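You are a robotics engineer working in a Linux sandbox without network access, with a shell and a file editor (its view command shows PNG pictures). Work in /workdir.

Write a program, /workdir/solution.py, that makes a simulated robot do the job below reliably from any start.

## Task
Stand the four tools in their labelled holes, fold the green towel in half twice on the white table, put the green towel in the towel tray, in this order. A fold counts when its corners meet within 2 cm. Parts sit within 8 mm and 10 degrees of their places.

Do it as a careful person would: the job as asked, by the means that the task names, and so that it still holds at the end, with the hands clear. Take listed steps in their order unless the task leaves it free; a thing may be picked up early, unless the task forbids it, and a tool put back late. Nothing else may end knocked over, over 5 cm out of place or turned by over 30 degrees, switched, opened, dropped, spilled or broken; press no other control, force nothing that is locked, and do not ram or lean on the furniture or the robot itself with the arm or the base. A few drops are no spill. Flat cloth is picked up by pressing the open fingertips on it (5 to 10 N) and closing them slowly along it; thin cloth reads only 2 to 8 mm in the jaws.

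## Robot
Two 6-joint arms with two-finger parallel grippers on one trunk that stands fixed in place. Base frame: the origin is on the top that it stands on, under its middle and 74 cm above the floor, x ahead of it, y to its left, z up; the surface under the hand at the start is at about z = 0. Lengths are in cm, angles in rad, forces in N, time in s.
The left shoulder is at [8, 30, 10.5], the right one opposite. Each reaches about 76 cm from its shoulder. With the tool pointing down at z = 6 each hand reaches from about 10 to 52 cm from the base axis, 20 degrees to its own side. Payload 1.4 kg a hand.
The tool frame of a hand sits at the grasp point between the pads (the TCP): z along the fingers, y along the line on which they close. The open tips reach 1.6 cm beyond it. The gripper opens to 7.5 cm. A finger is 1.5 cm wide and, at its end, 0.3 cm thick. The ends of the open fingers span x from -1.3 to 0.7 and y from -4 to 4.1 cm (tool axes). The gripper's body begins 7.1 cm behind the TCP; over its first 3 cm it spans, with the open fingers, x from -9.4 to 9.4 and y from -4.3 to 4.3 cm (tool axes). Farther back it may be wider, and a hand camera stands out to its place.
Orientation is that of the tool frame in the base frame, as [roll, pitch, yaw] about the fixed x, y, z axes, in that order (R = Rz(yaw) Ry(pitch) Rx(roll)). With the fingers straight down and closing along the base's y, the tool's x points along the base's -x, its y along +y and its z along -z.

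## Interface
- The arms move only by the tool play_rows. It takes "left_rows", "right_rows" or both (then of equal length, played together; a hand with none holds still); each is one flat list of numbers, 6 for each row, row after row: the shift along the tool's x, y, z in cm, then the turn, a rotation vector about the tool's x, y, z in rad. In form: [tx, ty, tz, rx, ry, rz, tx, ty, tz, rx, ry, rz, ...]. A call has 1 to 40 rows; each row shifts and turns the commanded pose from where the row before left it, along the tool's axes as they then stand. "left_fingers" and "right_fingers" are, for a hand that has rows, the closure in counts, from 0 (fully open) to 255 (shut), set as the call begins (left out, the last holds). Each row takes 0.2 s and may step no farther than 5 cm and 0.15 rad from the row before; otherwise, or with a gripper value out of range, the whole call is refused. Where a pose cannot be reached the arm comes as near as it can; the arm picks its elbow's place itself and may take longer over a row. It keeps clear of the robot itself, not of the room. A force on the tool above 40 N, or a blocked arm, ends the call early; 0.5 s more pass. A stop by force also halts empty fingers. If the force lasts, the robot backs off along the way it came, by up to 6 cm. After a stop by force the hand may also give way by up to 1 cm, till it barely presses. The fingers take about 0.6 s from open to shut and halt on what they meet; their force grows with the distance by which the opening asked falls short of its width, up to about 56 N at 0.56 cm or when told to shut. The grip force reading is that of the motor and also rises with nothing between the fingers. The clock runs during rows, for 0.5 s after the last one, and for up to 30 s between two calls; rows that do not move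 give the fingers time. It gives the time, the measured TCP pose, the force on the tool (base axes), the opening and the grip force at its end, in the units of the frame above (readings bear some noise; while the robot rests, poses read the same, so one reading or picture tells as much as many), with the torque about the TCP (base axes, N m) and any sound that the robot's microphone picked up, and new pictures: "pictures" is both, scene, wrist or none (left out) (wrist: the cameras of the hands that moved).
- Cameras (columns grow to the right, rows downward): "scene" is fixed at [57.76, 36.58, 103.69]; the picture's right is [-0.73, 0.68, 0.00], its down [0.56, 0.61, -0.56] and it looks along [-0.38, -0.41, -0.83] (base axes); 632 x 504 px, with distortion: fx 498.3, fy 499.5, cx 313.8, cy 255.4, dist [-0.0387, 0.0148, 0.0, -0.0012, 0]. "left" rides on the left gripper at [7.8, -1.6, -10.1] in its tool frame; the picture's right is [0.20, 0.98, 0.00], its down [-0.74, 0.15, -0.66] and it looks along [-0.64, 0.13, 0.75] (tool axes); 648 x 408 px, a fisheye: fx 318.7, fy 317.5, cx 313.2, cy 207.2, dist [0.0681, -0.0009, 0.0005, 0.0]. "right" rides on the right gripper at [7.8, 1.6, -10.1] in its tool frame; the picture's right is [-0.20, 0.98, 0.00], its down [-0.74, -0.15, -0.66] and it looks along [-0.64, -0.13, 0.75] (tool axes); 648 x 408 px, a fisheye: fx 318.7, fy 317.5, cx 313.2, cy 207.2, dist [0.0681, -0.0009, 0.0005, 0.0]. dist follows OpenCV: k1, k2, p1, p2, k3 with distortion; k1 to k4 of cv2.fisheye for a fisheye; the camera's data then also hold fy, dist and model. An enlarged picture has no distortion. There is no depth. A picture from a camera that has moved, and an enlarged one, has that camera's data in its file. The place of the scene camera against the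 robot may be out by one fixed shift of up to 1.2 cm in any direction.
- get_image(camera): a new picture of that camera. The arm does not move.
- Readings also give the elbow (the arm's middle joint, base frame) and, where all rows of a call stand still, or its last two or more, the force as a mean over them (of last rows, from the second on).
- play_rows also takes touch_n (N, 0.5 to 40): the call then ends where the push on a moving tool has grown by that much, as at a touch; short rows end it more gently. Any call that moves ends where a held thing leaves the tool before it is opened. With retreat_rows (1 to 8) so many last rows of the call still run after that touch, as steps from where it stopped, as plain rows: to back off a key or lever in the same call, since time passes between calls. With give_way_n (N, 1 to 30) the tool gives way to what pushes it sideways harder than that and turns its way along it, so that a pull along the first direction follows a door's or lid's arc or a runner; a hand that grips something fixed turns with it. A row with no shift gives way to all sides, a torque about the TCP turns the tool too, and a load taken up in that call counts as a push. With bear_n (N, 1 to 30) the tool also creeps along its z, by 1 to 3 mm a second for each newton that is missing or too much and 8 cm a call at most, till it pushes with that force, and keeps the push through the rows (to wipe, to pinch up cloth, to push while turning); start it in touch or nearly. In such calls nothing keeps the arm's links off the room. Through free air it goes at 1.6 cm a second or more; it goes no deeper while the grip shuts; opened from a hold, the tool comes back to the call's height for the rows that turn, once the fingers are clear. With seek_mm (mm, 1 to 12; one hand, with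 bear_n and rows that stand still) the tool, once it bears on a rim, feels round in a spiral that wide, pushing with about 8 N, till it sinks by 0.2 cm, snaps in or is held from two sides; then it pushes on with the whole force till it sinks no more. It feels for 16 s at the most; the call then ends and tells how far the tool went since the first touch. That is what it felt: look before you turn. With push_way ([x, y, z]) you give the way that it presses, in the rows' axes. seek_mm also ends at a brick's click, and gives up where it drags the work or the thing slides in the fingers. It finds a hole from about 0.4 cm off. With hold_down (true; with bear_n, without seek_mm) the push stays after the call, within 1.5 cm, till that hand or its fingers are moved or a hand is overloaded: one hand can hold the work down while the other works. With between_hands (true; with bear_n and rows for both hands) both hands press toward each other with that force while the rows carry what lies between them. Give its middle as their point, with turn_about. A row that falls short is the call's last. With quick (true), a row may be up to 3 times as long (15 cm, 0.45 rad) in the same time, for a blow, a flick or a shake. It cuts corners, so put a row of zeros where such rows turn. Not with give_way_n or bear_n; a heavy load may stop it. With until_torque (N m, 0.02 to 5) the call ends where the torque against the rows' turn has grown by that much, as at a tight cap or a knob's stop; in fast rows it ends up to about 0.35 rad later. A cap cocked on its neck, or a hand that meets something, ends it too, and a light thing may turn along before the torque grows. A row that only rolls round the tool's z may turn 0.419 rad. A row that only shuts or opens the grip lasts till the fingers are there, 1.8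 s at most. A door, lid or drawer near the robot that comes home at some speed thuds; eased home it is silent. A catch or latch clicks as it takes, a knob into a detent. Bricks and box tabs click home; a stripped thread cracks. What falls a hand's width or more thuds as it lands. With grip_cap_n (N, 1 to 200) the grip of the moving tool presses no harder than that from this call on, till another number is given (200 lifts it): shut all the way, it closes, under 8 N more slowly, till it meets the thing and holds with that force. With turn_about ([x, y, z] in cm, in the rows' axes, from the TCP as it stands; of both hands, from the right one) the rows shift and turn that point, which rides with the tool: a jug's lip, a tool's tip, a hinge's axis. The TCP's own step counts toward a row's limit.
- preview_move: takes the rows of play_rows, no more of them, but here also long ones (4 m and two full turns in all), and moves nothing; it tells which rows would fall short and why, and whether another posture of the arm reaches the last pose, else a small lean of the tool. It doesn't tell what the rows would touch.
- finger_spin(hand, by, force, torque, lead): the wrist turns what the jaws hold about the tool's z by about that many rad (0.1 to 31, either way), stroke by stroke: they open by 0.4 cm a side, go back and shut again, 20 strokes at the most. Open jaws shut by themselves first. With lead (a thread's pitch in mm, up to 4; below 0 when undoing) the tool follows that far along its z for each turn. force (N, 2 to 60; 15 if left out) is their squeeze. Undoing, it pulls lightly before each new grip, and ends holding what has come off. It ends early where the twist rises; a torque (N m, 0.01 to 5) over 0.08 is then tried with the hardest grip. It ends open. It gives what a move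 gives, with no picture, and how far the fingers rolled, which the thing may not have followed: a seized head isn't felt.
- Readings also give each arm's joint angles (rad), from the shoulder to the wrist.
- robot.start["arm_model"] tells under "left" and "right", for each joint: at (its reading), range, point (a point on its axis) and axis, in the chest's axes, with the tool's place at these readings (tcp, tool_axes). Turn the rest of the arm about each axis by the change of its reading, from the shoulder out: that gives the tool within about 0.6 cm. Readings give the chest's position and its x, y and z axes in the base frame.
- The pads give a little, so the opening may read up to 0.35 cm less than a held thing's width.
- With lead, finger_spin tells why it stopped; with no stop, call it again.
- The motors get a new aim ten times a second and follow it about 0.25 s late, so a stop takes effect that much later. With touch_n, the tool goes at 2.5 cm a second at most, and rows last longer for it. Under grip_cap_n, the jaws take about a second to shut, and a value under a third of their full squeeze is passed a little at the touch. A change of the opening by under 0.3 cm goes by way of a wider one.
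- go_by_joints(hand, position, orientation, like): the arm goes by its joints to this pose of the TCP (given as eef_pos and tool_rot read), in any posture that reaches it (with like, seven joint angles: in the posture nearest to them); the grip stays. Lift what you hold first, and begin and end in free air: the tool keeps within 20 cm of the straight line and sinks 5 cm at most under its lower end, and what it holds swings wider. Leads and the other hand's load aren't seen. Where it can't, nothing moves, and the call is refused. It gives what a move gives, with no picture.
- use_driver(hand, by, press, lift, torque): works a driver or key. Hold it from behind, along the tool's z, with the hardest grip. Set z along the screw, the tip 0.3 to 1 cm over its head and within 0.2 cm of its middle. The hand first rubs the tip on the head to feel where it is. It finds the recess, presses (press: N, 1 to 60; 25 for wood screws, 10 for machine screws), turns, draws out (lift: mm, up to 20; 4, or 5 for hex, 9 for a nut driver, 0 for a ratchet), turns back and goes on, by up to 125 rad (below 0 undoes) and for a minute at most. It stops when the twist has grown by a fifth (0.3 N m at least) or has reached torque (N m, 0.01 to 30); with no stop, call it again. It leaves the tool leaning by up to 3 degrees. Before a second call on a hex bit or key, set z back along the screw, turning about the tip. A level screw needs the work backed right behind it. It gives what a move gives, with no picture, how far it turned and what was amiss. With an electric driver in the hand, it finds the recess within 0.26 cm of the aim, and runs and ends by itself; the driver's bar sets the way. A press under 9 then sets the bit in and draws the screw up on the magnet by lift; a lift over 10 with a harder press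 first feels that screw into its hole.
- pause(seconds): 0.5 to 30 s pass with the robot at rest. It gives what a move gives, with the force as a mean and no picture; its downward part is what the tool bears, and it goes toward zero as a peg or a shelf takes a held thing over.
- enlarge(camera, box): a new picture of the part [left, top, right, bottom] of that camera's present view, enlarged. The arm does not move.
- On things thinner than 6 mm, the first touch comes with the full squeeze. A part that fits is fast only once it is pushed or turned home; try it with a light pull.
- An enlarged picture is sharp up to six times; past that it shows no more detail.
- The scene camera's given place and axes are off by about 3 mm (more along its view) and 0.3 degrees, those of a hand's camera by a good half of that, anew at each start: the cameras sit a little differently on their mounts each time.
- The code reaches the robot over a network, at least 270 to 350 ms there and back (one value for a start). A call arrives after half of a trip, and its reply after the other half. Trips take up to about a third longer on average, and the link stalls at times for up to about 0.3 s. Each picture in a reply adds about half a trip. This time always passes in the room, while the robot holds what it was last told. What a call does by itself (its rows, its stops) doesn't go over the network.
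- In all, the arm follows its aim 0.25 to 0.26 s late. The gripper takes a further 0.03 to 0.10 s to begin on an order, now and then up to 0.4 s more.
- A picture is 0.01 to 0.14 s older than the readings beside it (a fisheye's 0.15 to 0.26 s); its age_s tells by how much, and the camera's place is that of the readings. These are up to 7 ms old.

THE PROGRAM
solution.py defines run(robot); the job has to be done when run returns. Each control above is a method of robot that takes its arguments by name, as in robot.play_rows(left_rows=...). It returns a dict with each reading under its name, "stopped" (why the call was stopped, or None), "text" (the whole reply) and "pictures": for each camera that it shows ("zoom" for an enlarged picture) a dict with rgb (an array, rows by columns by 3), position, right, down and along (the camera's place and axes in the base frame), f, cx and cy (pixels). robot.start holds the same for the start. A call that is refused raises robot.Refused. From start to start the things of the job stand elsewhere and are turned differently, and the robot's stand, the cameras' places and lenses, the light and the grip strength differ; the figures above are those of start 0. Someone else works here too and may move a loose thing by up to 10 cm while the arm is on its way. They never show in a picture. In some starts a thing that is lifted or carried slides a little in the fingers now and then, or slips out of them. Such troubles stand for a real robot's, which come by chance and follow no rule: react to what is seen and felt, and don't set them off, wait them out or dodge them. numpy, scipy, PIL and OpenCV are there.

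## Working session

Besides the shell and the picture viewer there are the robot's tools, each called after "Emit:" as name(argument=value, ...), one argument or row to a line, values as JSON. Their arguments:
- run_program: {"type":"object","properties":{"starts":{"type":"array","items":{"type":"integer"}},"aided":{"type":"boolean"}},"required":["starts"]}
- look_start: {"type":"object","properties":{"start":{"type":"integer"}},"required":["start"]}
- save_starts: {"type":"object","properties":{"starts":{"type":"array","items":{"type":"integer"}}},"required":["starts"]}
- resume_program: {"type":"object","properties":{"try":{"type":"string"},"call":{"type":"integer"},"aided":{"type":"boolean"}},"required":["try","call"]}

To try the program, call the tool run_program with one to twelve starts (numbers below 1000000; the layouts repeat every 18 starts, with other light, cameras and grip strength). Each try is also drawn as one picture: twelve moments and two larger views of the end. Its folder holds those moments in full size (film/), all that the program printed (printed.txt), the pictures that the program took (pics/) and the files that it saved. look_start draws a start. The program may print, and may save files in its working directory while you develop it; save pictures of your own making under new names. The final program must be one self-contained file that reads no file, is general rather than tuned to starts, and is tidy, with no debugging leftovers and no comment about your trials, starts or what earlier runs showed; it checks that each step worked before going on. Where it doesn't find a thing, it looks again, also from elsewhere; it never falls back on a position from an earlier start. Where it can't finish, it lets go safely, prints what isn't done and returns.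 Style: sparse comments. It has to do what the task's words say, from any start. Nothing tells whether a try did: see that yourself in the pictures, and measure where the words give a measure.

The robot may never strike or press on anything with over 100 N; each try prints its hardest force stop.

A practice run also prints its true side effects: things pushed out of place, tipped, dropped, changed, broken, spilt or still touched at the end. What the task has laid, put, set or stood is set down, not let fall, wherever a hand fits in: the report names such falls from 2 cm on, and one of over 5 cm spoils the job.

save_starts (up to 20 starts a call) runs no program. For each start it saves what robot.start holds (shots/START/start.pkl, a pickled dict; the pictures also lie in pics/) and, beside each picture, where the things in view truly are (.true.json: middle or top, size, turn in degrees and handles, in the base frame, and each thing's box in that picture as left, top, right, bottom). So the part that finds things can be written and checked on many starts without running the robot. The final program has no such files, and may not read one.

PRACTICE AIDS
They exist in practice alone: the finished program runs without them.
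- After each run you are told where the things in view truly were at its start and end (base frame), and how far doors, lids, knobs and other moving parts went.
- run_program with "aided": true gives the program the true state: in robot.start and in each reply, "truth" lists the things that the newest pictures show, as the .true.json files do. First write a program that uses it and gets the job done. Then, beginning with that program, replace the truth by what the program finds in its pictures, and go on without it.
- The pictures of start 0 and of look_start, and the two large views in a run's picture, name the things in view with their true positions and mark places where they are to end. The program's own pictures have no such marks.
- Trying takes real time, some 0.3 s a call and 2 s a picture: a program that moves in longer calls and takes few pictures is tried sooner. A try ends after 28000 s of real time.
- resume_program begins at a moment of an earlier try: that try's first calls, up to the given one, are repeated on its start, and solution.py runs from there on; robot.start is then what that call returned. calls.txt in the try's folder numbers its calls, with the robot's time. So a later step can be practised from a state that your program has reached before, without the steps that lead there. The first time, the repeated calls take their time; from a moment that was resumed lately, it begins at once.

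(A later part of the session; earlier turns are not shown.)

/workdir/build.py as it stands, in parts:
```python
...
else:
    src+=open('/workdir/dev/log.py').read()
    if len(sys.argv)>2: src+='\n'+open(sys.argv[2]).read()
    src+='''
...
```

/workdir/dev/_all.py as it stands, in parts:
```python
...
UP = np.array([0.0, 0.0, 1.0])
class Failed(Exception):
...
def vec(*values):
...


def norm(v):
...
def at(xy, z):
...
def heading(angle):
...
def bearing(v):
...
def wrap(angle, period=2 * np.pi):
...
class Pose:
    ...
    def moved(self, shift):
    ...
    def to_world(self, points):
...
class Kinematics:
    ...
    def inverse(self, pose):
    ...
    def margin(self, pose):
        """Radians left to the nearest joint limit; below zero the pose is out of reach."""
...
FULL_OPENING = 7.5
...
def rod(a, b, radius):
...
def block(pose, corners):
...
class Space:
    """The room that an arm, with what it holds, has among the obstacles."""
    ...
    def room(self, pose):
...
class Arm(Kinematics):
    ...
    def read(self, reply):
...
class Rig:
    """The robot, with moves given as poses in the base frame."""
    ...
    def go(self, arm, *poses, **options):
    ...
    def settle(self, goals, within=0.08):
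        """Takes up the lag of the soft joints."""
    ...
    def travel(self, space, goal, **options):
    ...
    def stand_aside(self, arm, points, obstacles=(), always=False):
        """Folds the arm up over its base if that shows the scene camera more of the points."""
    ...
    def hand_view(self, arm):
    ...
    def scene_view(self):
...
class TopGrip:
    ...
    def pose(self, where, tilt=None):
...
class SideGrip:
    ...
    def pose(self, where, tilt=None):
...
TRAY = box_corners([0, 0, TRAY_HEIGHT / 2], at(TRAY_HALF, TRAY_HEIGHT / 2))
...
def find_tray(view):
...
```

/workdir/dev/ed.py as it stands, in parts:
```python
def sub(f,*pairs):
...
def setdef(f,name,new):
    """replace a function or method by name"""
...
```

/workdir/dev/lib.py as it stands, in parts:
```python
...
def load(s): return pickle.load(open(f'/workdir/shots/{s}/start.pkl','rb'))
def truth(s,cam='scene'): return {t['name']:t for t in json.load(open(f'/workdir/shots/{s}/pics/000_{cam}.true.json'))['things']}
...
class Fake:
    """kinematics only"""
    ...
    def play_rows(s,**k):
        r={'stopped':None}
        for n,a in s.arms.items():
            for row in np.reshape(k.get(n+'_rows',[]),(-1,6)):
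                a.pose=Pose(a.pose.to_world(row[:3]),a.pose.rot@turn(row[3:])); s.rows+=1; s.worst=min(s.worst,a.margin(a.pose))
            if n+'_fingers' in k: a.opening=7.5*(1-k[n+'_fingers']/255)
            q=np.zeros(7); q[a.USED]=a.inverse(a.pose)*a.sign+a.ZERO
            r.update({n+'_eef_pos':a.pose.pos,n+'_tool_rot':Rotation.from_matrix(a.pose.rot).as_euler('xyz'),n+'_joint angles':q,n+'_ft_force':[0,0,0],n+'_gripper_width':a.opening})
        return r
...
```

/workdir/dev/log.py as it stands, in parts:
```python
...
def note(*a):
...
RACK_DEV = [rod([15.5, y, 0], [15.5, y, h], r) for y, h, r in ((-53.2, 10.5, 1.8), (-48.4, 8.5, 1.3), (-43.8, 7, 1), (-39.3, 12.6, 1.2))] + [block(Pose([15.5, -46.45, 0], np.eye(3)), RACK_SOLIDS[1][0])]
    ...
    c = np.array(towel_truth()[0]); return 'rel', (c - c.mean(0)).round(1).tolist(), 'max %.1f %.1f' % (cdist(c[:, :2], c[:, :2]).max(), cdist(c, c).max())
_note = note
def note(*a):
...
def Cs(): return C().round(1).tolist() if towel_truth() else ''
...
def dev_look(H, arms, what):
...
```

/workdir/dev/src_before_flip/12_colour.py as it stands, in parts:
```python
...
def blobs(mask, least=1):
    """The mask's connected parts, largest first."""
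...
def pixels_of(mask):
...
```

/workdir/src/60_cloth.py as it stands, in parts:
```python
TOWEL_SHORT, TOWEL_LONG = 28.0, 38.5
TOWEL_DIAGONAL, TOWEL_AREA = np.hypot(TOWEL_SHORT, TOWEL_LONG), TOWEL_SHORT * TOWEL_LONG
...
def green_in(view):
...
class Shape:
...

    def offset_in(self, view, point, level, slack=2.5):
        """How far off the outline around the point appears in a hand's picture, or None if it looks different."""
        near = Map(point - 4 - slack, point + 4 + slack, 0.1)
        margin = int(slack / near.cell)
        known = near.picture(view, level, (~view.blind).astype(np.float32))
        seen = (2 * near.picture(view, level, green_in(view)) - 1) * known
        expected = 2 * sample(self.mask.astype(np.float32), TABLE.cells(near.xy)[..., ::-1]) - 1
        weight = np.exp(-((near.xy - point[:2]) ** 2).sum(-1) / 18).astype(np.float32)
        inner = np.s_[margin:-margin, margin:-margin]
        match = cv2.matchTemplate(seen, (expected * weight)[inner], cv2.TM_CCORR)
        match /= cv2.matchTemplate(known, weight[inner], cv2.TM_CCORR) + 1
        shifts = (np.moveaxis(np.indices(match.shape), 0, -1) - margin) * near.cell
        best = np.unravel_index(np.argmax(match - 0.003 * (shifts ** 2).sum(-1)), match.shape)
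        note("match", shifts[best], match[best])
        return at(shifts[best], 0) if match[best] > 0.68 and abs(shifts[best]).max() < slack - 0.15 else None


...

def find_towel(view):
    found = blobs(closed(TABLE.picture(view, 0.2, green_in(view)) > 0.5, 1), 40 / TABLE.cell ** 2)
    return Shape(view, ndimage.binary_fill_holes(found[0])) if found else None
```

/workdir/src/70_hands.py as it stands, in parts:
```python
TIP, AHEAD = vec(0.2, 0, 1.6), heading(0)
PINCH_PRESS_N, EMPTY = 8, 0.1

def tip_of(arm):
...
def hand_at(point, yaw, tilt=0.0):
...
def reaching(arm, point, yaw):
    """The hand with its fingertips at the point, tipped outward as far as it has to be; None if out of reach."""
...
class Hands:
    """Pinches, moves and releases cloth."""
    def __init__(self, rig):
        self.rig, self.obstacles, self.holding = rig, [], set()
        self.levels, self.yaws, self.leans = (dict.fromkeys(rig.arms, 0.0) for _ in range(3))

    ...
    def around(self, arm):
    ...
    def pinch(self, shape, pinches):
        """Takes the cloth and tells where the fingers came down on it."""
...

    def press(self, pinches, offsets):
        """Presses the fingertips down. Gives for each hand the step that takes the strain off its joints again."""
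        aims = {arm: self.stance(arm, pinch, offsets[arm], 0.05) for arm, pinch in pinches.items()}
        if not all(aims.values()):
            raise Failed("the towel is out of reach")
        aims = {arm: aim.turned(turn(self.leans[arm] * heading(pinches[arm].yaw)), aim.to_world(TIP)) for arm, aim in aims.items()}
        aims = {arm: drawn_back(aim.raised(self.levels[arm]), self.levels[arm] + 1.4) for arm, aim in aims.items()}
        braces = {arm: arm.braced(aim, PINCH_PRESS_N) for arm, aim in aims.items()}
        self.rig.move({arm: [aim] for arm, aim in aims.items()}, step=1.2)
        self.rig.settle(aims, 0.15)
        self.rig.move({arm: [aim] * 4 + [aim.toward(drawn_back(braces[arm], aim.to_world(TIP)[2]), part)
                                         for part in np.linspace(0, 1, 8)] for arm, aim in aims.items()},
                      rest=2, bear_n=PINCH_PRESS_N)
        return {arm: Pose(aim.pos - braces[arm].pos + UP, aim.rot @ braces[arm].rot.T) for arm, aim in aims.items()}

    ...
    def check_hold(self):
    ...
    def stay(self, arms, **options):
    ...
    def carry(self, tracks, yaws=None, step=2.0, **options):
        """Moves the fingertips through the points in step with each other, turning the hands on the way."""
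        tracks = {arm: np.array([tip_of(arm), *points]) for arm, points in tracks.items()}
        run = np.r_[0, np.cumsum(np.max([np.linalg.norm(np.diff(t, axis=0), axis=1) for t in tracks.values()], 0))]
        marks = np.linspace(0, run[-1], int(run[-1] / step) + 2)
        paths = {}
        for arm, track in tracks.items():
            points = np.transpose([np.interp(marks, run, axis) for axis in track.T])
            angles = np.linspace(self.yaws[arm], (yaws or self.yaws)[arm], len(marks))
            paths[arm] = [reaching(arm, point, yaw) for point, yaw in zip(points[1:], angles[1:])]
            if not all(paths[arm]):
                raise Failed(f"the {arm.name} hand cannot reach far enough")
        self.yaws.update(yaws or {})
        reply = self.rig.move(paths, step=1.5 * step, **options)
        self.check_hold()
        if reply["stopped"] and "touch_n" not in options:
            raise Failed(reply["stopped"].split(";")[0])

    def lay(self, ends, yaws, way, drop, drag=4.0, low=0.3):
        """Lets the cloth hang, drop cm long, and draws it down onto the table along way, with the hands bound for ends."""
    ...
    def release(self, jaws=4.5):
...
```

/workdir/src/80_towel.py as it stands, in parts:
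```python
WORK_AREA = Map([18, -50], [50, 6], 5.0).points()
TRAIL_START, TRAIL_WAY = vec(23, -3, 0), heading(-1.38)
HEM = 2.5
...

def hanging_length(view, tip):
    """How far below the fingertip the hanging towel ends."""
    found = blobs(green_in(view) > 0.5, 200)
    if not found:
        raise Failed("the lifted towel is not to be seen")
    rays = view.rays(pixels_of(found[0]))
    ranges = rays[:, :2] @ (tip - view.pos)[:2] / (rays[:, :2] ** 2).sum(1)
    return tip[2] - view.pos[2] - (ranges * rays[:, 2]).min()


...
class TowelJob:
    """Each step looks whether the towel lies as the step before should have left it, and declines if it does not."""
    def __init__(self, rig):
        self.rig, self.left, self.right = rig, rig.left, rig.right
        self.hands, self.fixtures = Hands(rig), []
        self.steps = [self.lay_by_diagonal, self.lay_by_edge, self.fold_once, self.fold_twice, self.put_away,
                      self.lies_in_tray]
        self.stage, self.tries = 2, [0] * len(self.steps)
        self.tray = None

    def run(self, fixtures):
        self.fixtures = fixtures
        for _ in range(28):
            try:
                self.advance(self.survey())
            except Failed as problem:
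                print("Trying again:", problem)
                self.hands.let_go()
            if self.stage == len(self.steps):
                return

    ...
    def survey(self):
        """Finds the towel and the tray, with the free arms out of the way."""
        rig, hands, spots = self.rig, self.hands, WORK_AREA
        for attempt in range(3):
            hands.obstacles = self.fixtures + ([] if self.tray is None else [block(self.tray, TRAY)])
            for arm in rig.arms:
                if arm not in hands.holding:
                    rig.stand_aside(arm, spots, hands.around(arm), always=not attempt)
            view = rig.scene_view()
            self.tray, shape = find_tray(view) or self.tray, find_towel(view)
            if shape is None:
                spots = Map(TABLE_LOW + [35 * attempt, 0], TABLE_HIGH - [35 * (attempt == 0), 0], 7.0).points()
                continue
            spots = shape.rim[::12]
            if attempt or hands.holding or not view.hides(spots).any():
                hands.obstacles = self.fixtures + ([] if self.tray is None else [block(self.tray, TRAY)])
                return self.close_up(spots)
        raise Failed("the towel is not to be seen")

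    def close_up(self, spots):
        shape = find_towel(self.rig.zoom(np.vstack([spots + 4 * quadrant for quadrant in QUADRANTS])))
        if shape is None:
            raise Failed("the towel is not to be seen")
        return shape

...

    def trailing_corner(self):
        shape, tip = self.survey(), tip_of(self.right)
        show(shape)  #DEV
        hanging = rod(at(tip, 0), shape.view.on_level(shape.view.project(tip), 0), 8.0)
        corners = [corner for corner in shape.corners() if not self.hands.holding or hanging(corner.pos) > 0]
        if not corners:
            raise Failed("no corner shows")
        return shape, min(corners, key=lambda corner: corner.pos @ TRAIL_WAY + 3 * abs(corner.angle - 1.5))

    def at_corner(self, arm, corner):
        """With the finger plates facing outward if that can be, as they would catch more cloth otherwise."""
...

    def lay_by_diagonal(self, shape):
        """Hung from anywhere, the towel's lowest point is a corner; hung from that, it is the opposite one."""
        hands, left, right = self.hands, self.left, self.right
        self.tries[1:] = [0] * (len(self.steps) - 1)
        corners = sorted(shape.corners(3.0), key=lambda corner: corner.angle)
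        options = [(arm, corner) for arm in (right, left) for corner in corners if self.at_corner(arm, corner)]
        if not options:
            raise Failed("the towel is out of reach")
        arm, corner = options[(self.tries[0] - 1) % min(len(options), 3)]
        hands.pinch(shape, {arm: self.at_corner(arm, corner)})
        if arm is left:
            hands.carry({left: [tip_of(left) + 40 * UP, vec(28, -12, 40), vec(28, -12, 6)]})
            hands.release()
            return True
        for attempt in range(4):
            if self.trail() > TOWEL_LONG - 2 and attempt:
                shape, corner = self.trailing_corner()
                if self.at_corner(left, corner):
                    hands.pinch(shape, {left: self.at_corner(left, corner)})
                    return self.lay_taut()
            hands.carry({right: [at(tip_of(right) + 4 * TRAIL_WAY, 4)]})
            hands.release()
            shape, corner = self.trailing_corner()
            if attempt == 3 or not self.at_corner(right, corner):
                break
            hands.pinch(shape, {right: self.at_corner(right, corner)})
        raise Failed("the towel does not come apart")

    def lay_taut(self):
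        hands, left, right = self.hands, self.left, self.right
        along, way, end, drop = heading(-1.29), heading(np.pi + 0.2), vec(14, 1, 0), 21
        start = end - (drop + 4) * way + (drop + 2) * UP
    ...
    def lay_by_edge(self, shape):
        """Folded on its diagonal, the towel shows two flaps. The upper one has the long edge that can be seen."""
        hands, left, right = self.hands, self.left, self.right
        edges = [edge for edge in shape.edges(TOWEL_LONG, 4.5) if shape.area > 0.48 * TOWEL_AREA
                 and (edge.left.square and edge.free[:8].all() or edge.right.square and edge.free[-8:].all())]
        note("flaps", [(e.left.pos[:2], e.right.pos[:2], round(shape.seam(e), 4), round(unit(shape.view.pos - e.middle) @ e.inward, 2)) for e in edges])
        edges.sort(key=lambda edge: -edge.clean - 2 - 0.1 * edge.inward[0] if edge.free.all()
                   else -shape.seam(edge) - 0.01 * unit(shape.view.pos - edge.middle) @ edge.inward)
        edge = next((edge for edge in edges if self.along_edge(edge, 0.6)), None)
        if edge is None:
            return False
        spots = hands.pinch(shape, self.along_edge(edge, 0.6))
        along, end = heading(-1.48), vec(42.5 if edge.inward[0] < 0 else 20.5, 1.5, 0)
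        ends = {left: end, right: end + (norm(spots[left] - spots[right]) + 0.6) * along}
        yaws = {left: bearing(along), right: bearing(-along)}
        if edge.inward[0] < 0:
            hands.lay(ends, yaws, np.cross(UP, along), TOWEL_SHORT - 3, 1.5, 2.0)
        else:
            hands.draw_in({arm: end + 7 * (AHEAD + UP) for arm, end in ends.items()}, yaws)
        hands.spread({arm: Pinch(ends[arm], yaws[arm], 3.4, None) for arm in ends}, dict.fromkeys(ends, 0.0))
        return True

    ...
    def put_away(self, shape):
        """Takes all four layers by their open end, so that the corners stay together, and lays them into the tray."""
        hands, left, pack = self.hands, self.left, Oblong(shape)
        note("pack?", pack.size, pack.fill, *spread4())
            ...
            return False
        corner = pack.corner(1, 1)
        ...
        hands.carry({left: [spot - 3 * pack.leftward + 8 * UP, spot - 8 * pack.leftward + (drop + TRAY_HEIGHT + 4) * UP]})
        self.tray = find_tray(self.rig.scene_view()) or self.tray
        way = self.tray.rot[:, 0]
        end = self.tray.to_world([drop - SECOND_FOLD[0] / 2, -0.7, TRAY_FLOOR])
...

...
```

```bash
cd /workdir && cat > /tmp/t.py <<'E'
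exec(open('/workdir/dev/lib.py').read())
d=load(0); L,R=Arm('left',d),Arm('right',d)
print(L.low,L.high)
for H in (vec(29,-17,58),vec(31,-18,60),vec(31,-18,62)):
    for yaw in (-1.3,0.5,2.3):
        p=reaching(R,H,yaw); print(H,yaw,None if p is None else (np.degrees(np.arccos(-p.rot[2,2])).round(),R.inverse(p),round(Space(R,[],0).room(p),1)))
    way=heading(bearing(H-L.base)); ac=np.cross(UP,way)
    for tilt in (1.3,1.45,1.57):
        print('  tilt',tilt,[[round(L.margin(hand_at(at(H,H[2]-l)-b*way+s*ac,bearing(way),tilt)),2) for b,s in ((16,5),(12,5),(8,0),(3,0),(-6,0))] for l in (44,25)], round(Space(L,[]).room(hand_at(at(H,H[2]-44)-8*way,bearing(way),tilt)),1))
tr=[]
for s in range(18):
    t=truth(s); k=[k for k in t if 'tray' in k][0]; print(s,{a:b for a,b in t[k].items() if a in('middle','top','centre','turn','size','yaw')},end='; ')
E
python3 /tmp/t.py; grep -h " hangs " runs/048_*/notes.txt | python3 -c "
import sys,numpy as np
for l in sys.stdin:
    c=np.array(eval(l[l.index('[['):])); 
    if c[:,2].max()>47:
        lo=c[np.argmin(c[:,2])]; d=lo[:2]-[23,-3]; print(np.argmax(c[:,2]),round(np.hypot(*d),1),round(np.arctan2(d[1],d[0]),1),lo[2],end=' | ')
"; cat src/55_tray.py; grep -n "def pixels_of" -A4 src/*.py; grep -n "def blobs" -A8 src/*.py
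```

```text
[-3.02 -1.54 -0.8  -1.54 -1.54 -2.06] [2.58 2.06 1.48 1.54 1.54 2.06]
[ 29. -17.  58.] -1.3 (np.float64(86.0), array([ 0.44, -0.34, -0.7 ,  1.11,  0.14,  1.61]), 13.8)
[ 29. -17.  58.] 0.5 (np.float64(96.0), array([ 0.46, -0.33, -0.73,  0.94, -0.07,  0.04]), 14.2)
[ 29. -17.  58.] 2.3 (np.float64(86.0), array([ 0.63, -0.34, -0.71,  1.11, -0.08, -1.59]), 14.6)
  tilt 1.3 [[0.42, 0.52, 0.64, 0.82, 1.07], [1.08, 1.0, 0.92, 0.75, 0.31]] 7.3
  tilt 1.45 [[0.26, 0.38, 0.5, 0.69, 0.86], [0.98, 1.07, 1.13, 0.98, 0.6]] 5.2
  tilt 1.57 [[0.16, 0.28, 0.41, 0.5, 0.62], [0.85, 0.92, 1.0, 1.14, 0.78]] 3.7
[ 31. -18.  60.] -1.3 (np.float64(90.0), array([ 0.29, -0.3 , -0.74,  1.03,  0.02,  1.57]), 14.5)
[ 31. -18.  60.] 0.5 (np.float64(102.0), array([ 0.63, -0.34, -0.63,  0.75,  0.23, -0.16]), 14.4)
[ 31. -18.  60.] 2.3 (np.float64(90.0), array([ 0.47, -0.31, -0.71,  1.02, -0.21, -1.62]), 14.6)
  tilt 1.3 [[0.53, 0.64, 0.76, 0.94, 0.93], [0.95, 0.86, 0.76, 0.57, 0.0]] 9.3
  tilt 1.45 [[0.37, 0.49, 0.61, 0.8, 0.96], [1.07, 1.08, 0.99, 0.82, 0.39]] 7.2
  tilt 1.57 [[0.26, 0.39, 0.51, 0.61, 0.72], [0.97, 1.05, 1.14, 0.99, 0.6]] 5.7
[ 31. -18.  62.] -1.3 (np.float64(96.0), array([ 0.29, -0.33, -0.65,  0.88,  0.02,  1.57]), 13.6)
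[ 31. -18.  62.] 0.5 (np.float64(106.0), array([ 0.63, -0.33, -0.65,  0.69,  0.23, -0.18]), 14.7)
[ 31. -18.  62.] 2.3 (np.float64(94.0), array([ 0.47, -0.3 , -0.74,  0.96, -0.21, -1.6 ]), 14.9)
  tilt 1.3 [[0.6, 0.7, 0.81, 1.0, 0.87], [0.83, 0.74, 0.64, 0.44, -0.3]] 11.3
  tilt 1.45 [[0.44, 0.55, 0.66, 0.85, 1.04], [1.06, 0.98, 0.89, 0.72, 0.26]] 9.2
  tilt 1.57 [[0.32, 0.44, 0.56, 0.7, 0.79], [1.03, 1.14, 1.06, 0.9, 0.49]] 7.7
0 {'top': [28.4, 19.9, 0.4], 'size': [20.9, 25.9], 'yaw': 96.0}; 1 {'top': [28.8, 22.7, 0.4], 'size': [20.9, 25.9], 'yaw': 92.0}; 2 {'top': [31.0, 21.3, 0.4], 'size': [20.9, 25.9], 'yaw': 87.0}; 3 {'top': [28.2, 20.7, 0.4], 'size': [20.9, 25.9], 'yaw': 83.0}; 4 {'top': [30.0, 16.4, 0.4], 'size': [20.9, 25.9], 'yaw': 87.0}; 5 {'top': [32.7, 21.3, 0.4], 'size': [20.9, 25.9], 'yaw': 97.0}; 6 {'top': [32.5, 20.6, 0.4], 'size': [20.9, 25.9], 'yaw': 94.0}; 7 {'top': [27.2, 21.5, 0.4], 'size': [20.9, 25.9], 'yaw': 97.0}; 8 {'top': [33.0, 21.9, 0.4], 'size': [20.9, 25.9], 'yaw': 94.0}; 9 {'top': [33.7, 18.7, 0.4], 'size': [20.9, 25.9], 'yaw': 80.0}; 10 {'top': [31.5, 18.1, 0.4], 'size': [20.9, 25.9], 'yaw': 83.0}; 11 {'top': [27.2, 22.0, 0.4], 'size': [20.9, 25.9], 'yaw': 96.0}; 12 {'top': [29.1, 18.9, 0.4], 'size': [20.9, 25.9], 'yaw': 104.0}; 13 {'top': [27.1, 22.9, 0.4], 'size': [20.9, 25.9], 'yaw': 88.0}; 14 {'top': [32.7, 19.7, 0.4], 'size': [20.9, 25.9], 'yaw': 108.0}; 15 {'top': [26.6, 19.6, 0.4], 'size': [20.9, 25.9], 'yaw': 85.0}; 16 {'top': [33.5, 18.3, 0.4], 'size': [20.9, 25.9], 'yaw': 79.0}; 17 {'top': [27.1, 19.1, 0.4], 'size': [20.9, 25.9], 'yaw': 98.0}; 1 8.3 -1.7 2.5 | 2 0.9 -2.4 2.6 | 0 3.4 1.0 3.9 | 2 6.8 -3.1 4.5 | 0 4.3 0.2 7.7 | 0 3.0 -1.7 2.9 | 2 6.6 -1.9 0.8 | 1 1.8 -1.5 3.5 | 3 8.0 0.9 2.8 | 2 7.1 -0.9 8.0 | 1 6.7 -1.1 6.5 | 3 4.1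 -1.7 10.4 | 1 8.2 -1.5 0.9 | 0 3.0 -0.7 1.5 | 2 1.8 0.8 1.1 | 3 8.3 -0.0 2.5 | 3 7.7 -2.1 10.0 | 1 8.1 -1.5 1.2 | 1 6.2 -1.5 2.2 | 0 2.2 2.4 4.8 | 2 9.1 -2.2 5.9 | 3 3.9 -0.9 7.3 | 1 2.8 -0.4 4.2 | 3 6.8 -0.5 6.7 | 3 6.7 -1.5 9.7 | 0 5.0 -1.1 3.3 | 2 1.9 -3.0 7.7 | 0 6.3 -2.7 3.5 | 2 7.1 -2.9 3.9 | 1 6.3 -0.4 1.5 | # Tray frame: on the table under its middle, x along its length.
TRAY_HALF, TRAY_HEIGHT, TRAY_FLOOR = vec(13.0, 10.7), 2.5, 0.4
TRAY = box_corners([0, 0, TRAY_HEIGHT / 2], at(TRAY_HALF, TRAY_HEIGHT / 2))
QUADRANTS = np.array([[1, 1, 0], [-1, 1, 0], [-1, -1, 0], [1, -1, 0]])


def tray_contrast(view, shade, middles, yaw, gap):
    """How much darker it is inside the tray's outline than outside, for each place of its middle."""
    corners = (QUADRANTS * at(TRAY_HALF, 0)) @ turn(UP * yaw).T
    sides = []
    for a, b in zip(corners, np.roll(corners, 1, 0)):
        edge, outward = middles[:, None] + np.linspace(a, b, 14)[2:-2], unit(a + b)
        edge[..., 2] = TRAY_HEIGHT * ((view.pos - edge) @ outward < 0)
        steps = sample(shade, view.project(edge + gap * outward)) - sample(shade, view.project(edge - gap * outward))
        sides.append(np.nan_to_num(np.tanh(steps / 0.8) * view.shows(view.project(edge), 8)).mean(1))
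    return np.mean(sides, 0)


def find_tray(view):
    shade = np.log(cv2.GaussianBlur(view.rgb.mean(2).astype(np.float32), (0, 0), 0.7) + 6)
    shade[view.blind | grown(colour_mask(view, "green"), 2)] = np.nan
    middles, yaws = Map(TABLE_LOW + 9, TABLE_HIGH - 6, 1.2).points(), np.arange(0, np.pi, 0.08)
    for gap in (1.0, 0.5, 0.3):
        scores = np.array([tray_contrast(view, shade, middles, yaw, gap) for yaw in yaws])
        turned, placed = np.unravel_index(np.argmax(scores), scores.shape)
        middle, yaw = middles[placed], yaws[turned]
        middles, yaws = Map(middle - gap, middle + gap, gap / 5).points(), yaw + gap * np.linspace(-0.08, 0.08, 9)
    return Pose(middle, turn(UP * wrap(yaw, np.pi))) if scores.max() > 0.38 else None


src/12_colour.py:61:def pixels_of(mask):
src/12_colour.py-62-    return np.argwhere(mask)[:, ::-1].astype(float)
src/12_colour.py-63-
src/12_colour.py-64-
src/12_colour.py:49:def blobs(mask, least=1):
src/12_colour.py-50-    """The mask's connected parts, largest first."""
src/12_colour.py-51-    _, labels, stats, _ = cv2.connectedComponentsWithStats(mask.astype(np.uint8))
src/12_colour.py-52-    areas = stats[1:, cv2.CC_STAT_AREA]
src/12_colour.py-53-    return [labels == i + 1 for i in np.argsort(-areas)[:30] if areas[i] >= least]
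src/12_colour.py-54-
src/12_colour.py-55-
src/12_colour.py-56-def outline(mask):
src/12_colour.py-57-    contours, _ = cv2.findContours(mask.astype(np.uint8), cv2.RETR_EXTERNAL, cv2.CHAIN_APPROX_NONE)
```

```bash
cd /workdir && cat > /tmp/e.py <<'E'
exec(open('/workdir/dev/ed.py').read())
sub('60_cloth.py','level, slack=2.5):','level, slack=4.0):')
sub('60_cloth.py','''def find_towel(view):''','''def lowest_ray(view):
    """The ray to the lowest point of the hanging towel, scaled to reach out one cm on the level."""
    found = blobs(green_in(view) > 0.5, 400)
    if not found:
        raise Failed("the lifted towel is not to be seen")
    rays = view.rays(pixels_of(np.any(found, 0)))
    ray = rays[rays[:, 2] < rays[:, 2].min() + 0.006].mean(0)
    return ray / norm(ray[:2])


def find_towel(view):''')
sub('70_hands.py','''    def press(self, pinches, offsets):''','''    def sight_tip(self, arm, tip, way):
        """Finds the lowest point of the towel that hangs near tip, looking along way from two places at its height."""
        across = np.cross(UP, way)
        for _ in range(3):
            places, rays = [], []
            for side in (-5, 5):
                space = Space(arm, self.around(arm) + [rod(at(tip, 10), at(tip, 50), 6.0)])
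                self.rig.travel(space, hand_at(tip - 16 * way + side * across + 4 * UP, bearing(way), CATCH_TILT),
                                jaws=FULL_OPENING, rest=2)
                view = self.rig.hand_view(arm)
                places.append(view.pos)
                rays.append(lowest_ray(view))
            reach = np.linalg.lstsq(np.c_[rays[0], -rays[1]][:2], (places[1] - places[0])[:2], rcond=None)[0][0]
            before, tip = tip, places[0] + np.clip(reach, 14, 42) * rays[0]
            note("sighted", tip, reach, Cs())
            if abs(tip[2] - before[2]) < 4:
                return tip
        raise Failed("the towel's lowest corner is not to be made out")

    def catch(self, arm, tip, way):
        """Closes the fingers just above the lowest point of the hanging towel."""
        self.rig.go(arm, hand_at(tip - 4 * way + 1.5 * UP, bearing(way), CATCH_TILT), step=2.0, rest=2)
        view = self.rig.hand_view(arm)
        ray = lowest_ray(view)
        tip = tip + np.clip(view.pos + ray * norm((tip - view.pos)[:2]) - tip, -2, 2)
        note("near", tip, Cs())
        aim = hand_at(tip + 1.8 * way + 1.5 * UP, bearing(way), CATCH_TILT)
        self.rig.go(arm, aim.moved(-5 * way), aim, step=1.0)
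        self.rig.settle({arm: aim}, 0.2)
        dev_look(self, [arm], "around")  #DEV
        self.stay([arm], jaws=0, grip_cap_n=200)
        dev_look(self, [arm], "caught %.2f" % arm.opening)  #DEV
        self.yaws[arm] = bearing(way)
        if arm.opening >= EMPTY:
            self.holding.add(arm)
        self.rig.go(arm, aim.moved(-9 * way + 4 * UP), step=2.0)
        return arm in self.holding

    def press(self, pinches, offsets):''',
'PINCH_PRESS_N, EMPTY = 8, 0.1','PINCH_PRESS_N, EMPTY, CATCH_TILT = 8, 0.1, 1.4',
'''            if not all(paths[arm]):
                raise Failed(f"the {arm.name} hand cannot reach far enough")''',
'''            if not all(paths[arm]) or min(map(Space(arm, self.fixtures, arm.opening).room, paths[arm])) < 0:
                raise Failed(f"no clear way for the {arm.name} hand")''',
'self.rig, self.obstacles, self.holding = rig, [], set()','self.rig, self.fixtures, self.obstacles, self.holding = rig, [], [], set()')
setdef('80_towel.py','hanging_length','')
setdef('80_towel.py','trail','')
setdef('80_towel.py','trailing_corner','')
sub('80_towel.py','TRAIL_START, TRAIL_WAY = vec(23, -3, 0), heading(-1.38)','HOIST = vec(30, -18, 60)',
'self.hands, self.fixtures = Hands(rig), []','self.hands = Hands(rig)',
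'        self.fixtures = fixtures\n','        self.hands.fixtures = fixtures\n',
'''        for attempt in range(3):
            hands.obstacles = self.fixtures + ([] if self.tray is None else [block(self.tray, TRAY)])
''','''        for attempt in range(3):
            self.look_for_tray(rig.scene) if self.tray is None else 0
''',
'''            self.tray, shape = find_tray(view) or self.tray, find_towel(view)
''','''            self.look_for_tray(view)
            shape = find_towel(view)
''',
'''                hands.obstacles = self.fixtures + ([] if self.tray is None else [block(self.tray, TRAY)])
''','',
'''    def close_up(self, spots):''','''    def look_for_tray(self, view):
        self.tray = find_tray(view) or self.tray
        self.hands.obstacles = self.hands.fixtures + ([block(self.tray, TRAY)] if self.tray else [])

    def close_up(self, spots):''',
'''        self.tray = find_tray(self.rig.scene_view()) or self.tray
''','''        self.look_for_tray(self.rig.scene_view())
''',
'-edge.clean - 2','-int(edge.clean) - 2',
'hands.lay(ends, yaws, np.cross(UP, along), TOWEL_SHORT - 3, 1.5, 2.0)','hands.lay(ends, yaws, heading(-0.03), TOWEL_SHORT - 3, 1.5, 2.0)',
'        self.tray = None\n','        self.tray, self.known_corner = None, None\n')
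setdef('80_towel.py','lay_by_diagonal','''
    def lay_by_diagonal(self, shape):
        """Hung from anywhere, the towel's lowest point is a corner; hung from a corner, it is the opposite one."""
        hands, left, right = self.hands, self.left, self.right
        self.tries[1:] = [0] * (len(self.steps) - 1)
        known, self.known_corner = self.known_corner, None
        corners = sorted(shape.corners(3.0), key=lambda corner: corner.angle if known is None else norm(corner.pos - known))
        options = [(arm, corner) for arm in (right, left) for corner in corners if self.at_corner(arm, corner)]
        if not options:
            raise Failed("the towel is out of reach")
        arm, corner = options[(self.tries[0] - 1) // 2 % min(len(options), 3) if known is None else 0]
        hands.pinch(shape, {arm: self.at_corner(arm, corner)})
        if arm is left:
            hands.carry({left: [tip_of(left) + 40 * UP, vec(28, -12, 40), vec(28, -12, 6)]})
            hands.release()
            return True
        hands.carry({right: [tip_of(right) + 8 * UP, HOIST]}, {right: -1.3}, step=3.0, rest=3)
        way, outward = heading(bearing(HOIST - left.base)), bearing(HOIST - right.base)
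        tip = HOIST - (TOWEL_DIAGONAL - 1) * UP
        for attempt in range(4):
            tip = hands.sight_tip(left, tip, way)
            if attempt % 2 == 0 and (tip - HOIST) @ way > 1:
                yaw = hands.yaws[right] + bearing(-way) - bearing(tip - HOIST)
                hands.carry({right: [HOIST - 8 * UP, HOIST]}, {right: outward + np.clip(wrap(yaw - outward), -1.8, 1.8)}, step=1.0, rest=8)
                tip = at(HOIST, tip[2])
            elif hands.catch(left, tip, way):
                self.lay_taut(norm(tip_of(right) - tip))
                return True
            hands.check_hold()
        raise Failed("the towel's lowest corner was not caught")
''')
setdef('80_towel.py','lay_taut','''
    def lay_taut(self, length):
        hands, left, right = self.hands, self.left, self.right
        along, way, end, drop = heading(-1.29), heading(np.pi + 0.2), vec(14, 1, 0), 21
        start, span = end - (drop + 4) * way + (drop + 2) * UP, min(length, TOWEL_DIAGONAL - 2) - 2
        hands.carry({right: [at(start + (span - 10) * along, 44)]}, {right: bearing(along)}, step=3.0)
        hands.carry({left: [start + 4 * UP], right: [start + (span - 3) * along + 4 * UP]}, dict.fromkeys(self.rig.arms, bearing(along)))
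        note("span", length, Cs())
        hands.lay({left: end, right: end + span * along}, None, way, drop)
        hands.release()
        self.known_corner = end
''')
E
python3 /tmp/e.py && sed -n 1,75p src/80_towel.py && cat dev/e26.py && grep -n "def colour_mask" -B22 -A22 src/12_colour.py
```

```text
WORK_AREA = Map([18, -50], [50, 6], 5.0).points()
HOIST = vec(30, -18, 60)
HEM = 2.5
# Of each fold: the distance from the crease to the lowest layer's edge, and the radius of the crease.
FIRST_FOLD, SECOND_FOLD = (14.7, 0.6), (19.7, 1.2)


def crease_distances(shape, corners, way, fold):
    """How far the crease lies behind each of the two corners; None if it is hidden."""
    width, radius = fold
    parts = np.linspace(0.1, 0.9, 25)
    edge = corners[0] + parts[:, None] * (corners[1] - corners[0])
    starts = edge - (width - 3) * way
    crease = shape.rim_from(starts, -way)
    seen = (shape.depth(starts) > 0) & ~shape.view.hides(crease)
    if seen.sum() < 3:
        return None
    slope = (shape.view.pos - crease) @ way / shape.view.pos[2]
    distances = (edge - crease) @ way - radius * (np.hypot(1, slope) + slope - 1)
    terms = np.vstack([np.c_[1 - parts, parts][seen], [0.05, -0.05]])
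    note("  crease", seen.sum(), distances[seen][::3]) if VERBOSE else 0
    return np.linalg.lstsq(terms, np.r_[distances[seen], 0], rcond=None)[0]


class TowelJob:
    """Each step looks whether the towel lies as the step before should have left it, and declines if it does not."""

    def __init__(self, rig):
        self.rig, self.left, self.right = rig, rig.left, rig.right
        self.hands = Hands(rig)
        self.steps = [self.lay_by_diagonal, self.lay_by_edge, self.fold_once, self.fold_twice, self.put_away,
                      self.lies_in_tray]
        self.stage, self.tries = 2, [0] * len(self.steps)
        self.tray, self.known_corner = None, None

    def run(self, fixtures):
        self.hands.fixtures = fixtures
        for _ in range(28):
            try:
                self.advance(self.survey())
            except Failed as problem:
                print("Trying again:", problem)
                self.hands.let_go()
            if self.stage == len(self.steps):
                return

    def undone(self):
        return ["the towel is not folded twice"] * (self.stage < 4) + ["the folded towel is not in the tray"] * (self.stage < 6)

    def advance(self, shape):
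        show(shape)  #DEV
        while True:
            self.tries[self.stage] += 1
            dev_stage(self)  #DEV
            if (self.stage == 0 or self.tries[self.stage] <= 4) and self.steps[self.stage](shape):
                break
            self.stage -= 1
        self.stage += 1

    def survey(self):
        """Finds the towel and the tray, with the free arms out of the way."""
        rig, hands, spots = self.rig, self.hands, WORK_AREA
        for attempt in range(3):
            self.look_for_tray(rig.scene) if self.tray is None else 0
            for arm in rig.arms:
                if arm not in hands.holding:
                    rig.stand_aside(arm, spots, hands.around(arm), always=not attempt)
            view = rig.scene_view()
            self.look_for_tray(view)
            shape = find_towel(view)
            if shape is None:
                spots = Map(TABLE_LOW + [35 * attempt, 0], TABLE_HIGH - [35 * (attempt == 0), 0], 7.0).points()
                continue
            spots = shape.rim[::12]
            if attempt or hands.holding or not view.hides(spots).any():
MAX_HUNTS = 3; MAX_REAL = 1500; VERBOSE = True
1-# Hue from, hue to (degrees) and least saturation.
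2-COLOURS = {"red": (-14, 11, 0.5), "orange": (13, 31, 0.5), "green": (78, 138, 0.28), "teal": (158, 198, 0.4),
3-           "blue": (205, 250, 0.16), "purple": (256, 300, 0.25)}
4-
5-
6-def balanced(rgb):
7-    """The picture without its colour cast, judged by its bright, pale pixels."""
8-    pixels = rgb[::4, ::4].reshape(-1, 3).astype(np.float32)
9-    top, low = pixels.max(1), pixels.min(1)
10-    pale = pixels[(top < 250) & (top > 70) & (low > 0.68 * top) & (pixels[:, 2] < 1.12 * pixels[:, 1])]
11-    white = np.median(pale[pale.sum(1) >= np.median(pale.sum(1))], 0) if len(pale) > 200 else np.ones(3)
12-    return (rgb * (white.mean() / white / 255)).astype(np.float32)
13-
14-
15-def hsv_of(view):
16-    if view.hsv is None:
17-        view.hsv = cv2.split(cv2.cvtColor(cv2.GaussianBlur(balanced(view.rgb), (0, 0), 0.6), cv2.COLOR_RGB2HSV))
18-    return view.hsv
19-
20-
21:def colour_mask(view, colour, strictness=1.0):
22-    hue, saturation, value = hsv_of(view)
23-    low, high, least = COLOURS[colour]
24-    slack = 20 * (1 - strictness)
25-    mask = (hue - low + slack) % 360 < high - low + 2 * slack
26-    return opened(mask & (saturation > least * strictness) & (saturation * value > 0.045 * strictness), 1)
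27-
28-
29-def disc(radius):
30-    return cv2.getStructuringElement(cv2.MORPH_ELLIPSE, (2 * int(radius) + 1,) * 2)
31-
32-
33-def grown(mask, radius):
34-    return cv2.dilate(mask.astype(np.uint8), disc(radius)) > 0
35-
36-
37-def shrunk(mask, radius):
38-    return cv2.erode(mask.astype(np.uint8), disc(radius)) > 0
39-
40-
41-def opened(mask, radius):
42-    return grown(shrunk(mask, radius), radius)
43-
```

```bash
cd /workdir && cat > /tmp/e.py <<'E'
exec(open('/workdir/dev/ed.py').read())
sub('60_cloth.py','pixels_of(np.any(found, 0))','pixels_of(np.any([blob for blob in found if blob.sum() > 0.1 * found[0].sum()], 0))')
sub('80_towel.py','''            self.look_for_tray(rig.scene) if self.tray is None else 0
''','','''        self.hands.fixtures = fixtures
''','''        self.hands.fixtures = fixtures
        self.look_for_tray(self.rig.scene)
''','min(length, TOWEL_DIAGONAL - 2) - 2','TOWEL_DIAGONAL - 4 if length > TOWEL_DIAGONAL - 5 else length - 1')
E
python3 /tmp/e.py && echo "MAX_HUNTS = 2; MAX_REAL = 1100; VERBOSE = True" > dev/e26.py && python3 build.py dev dev/e26.py && cat > /tmp/t.py <<'E'
exec(open('/workdir/dev/lib.py').read())
exec(open('/workdir/dev/log.py').read().replace("_note = note","_note = lambda *a: print(*a)"))
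d=load(0); F=Fake(d); rig=Rig(F); J=TowelJob(rig); H=J.hands; H.fixtures=RACK_DEV; J.look_for_tray(rig.scene)
H.check_hold=lambda:0
L,R=rig.arms
for a in rig.arms: rig.stand_aside(a,WORK_AREA,H.around(a),always=True)
rig.travel(Space(R,H.around(R)),hand_at(vec(29,-18,1),-1.0),jaws=0.2); H.yaws[R]=-1.0
H.carry({R:[tip_of(R)+8*UP,HOIST]},{R:-1.3},step=3.0)
T=HOIST+vec(-3,4,-45)
class V: pass
def hv(a):
    v=V(); v.pos=a.pose.to_world([7.8,-1.6,-10.1]); return v
rig.hand_view=hv
lowest_ray=lambda v:(T-v.pos)/norm((T-v.pos)[:2])
way=heading(bearing(HOIST-L.base))
tip=H.sight_tip(L,HOIST-46*UP,way); EMPTY=-1
print(H.catch(L,tip,way),F.worst,F.rows)
H.holding=set(rig.arms); J.lay_taut(45); print(F.worst,F.rows)
E
sed -i "s/n+'_ft_force':\[0,0,0\],/n+'_ft_force':[0,0,0],n+'_torque':[0,0,0],/" dev/lib.py; python3 /tmp/t.py
```

```text
sighted [ 27. -14.  15.] 24.573
near [ 27. -14.  15.]
around [[27.8, -15.6, 16.5]]
caught 0.00 [[27.8, -15.6, 16.5]]
True 0.06052218282612443 118
span 45
hanging [0.0, 0.205]
0.06052218282612443 237
```

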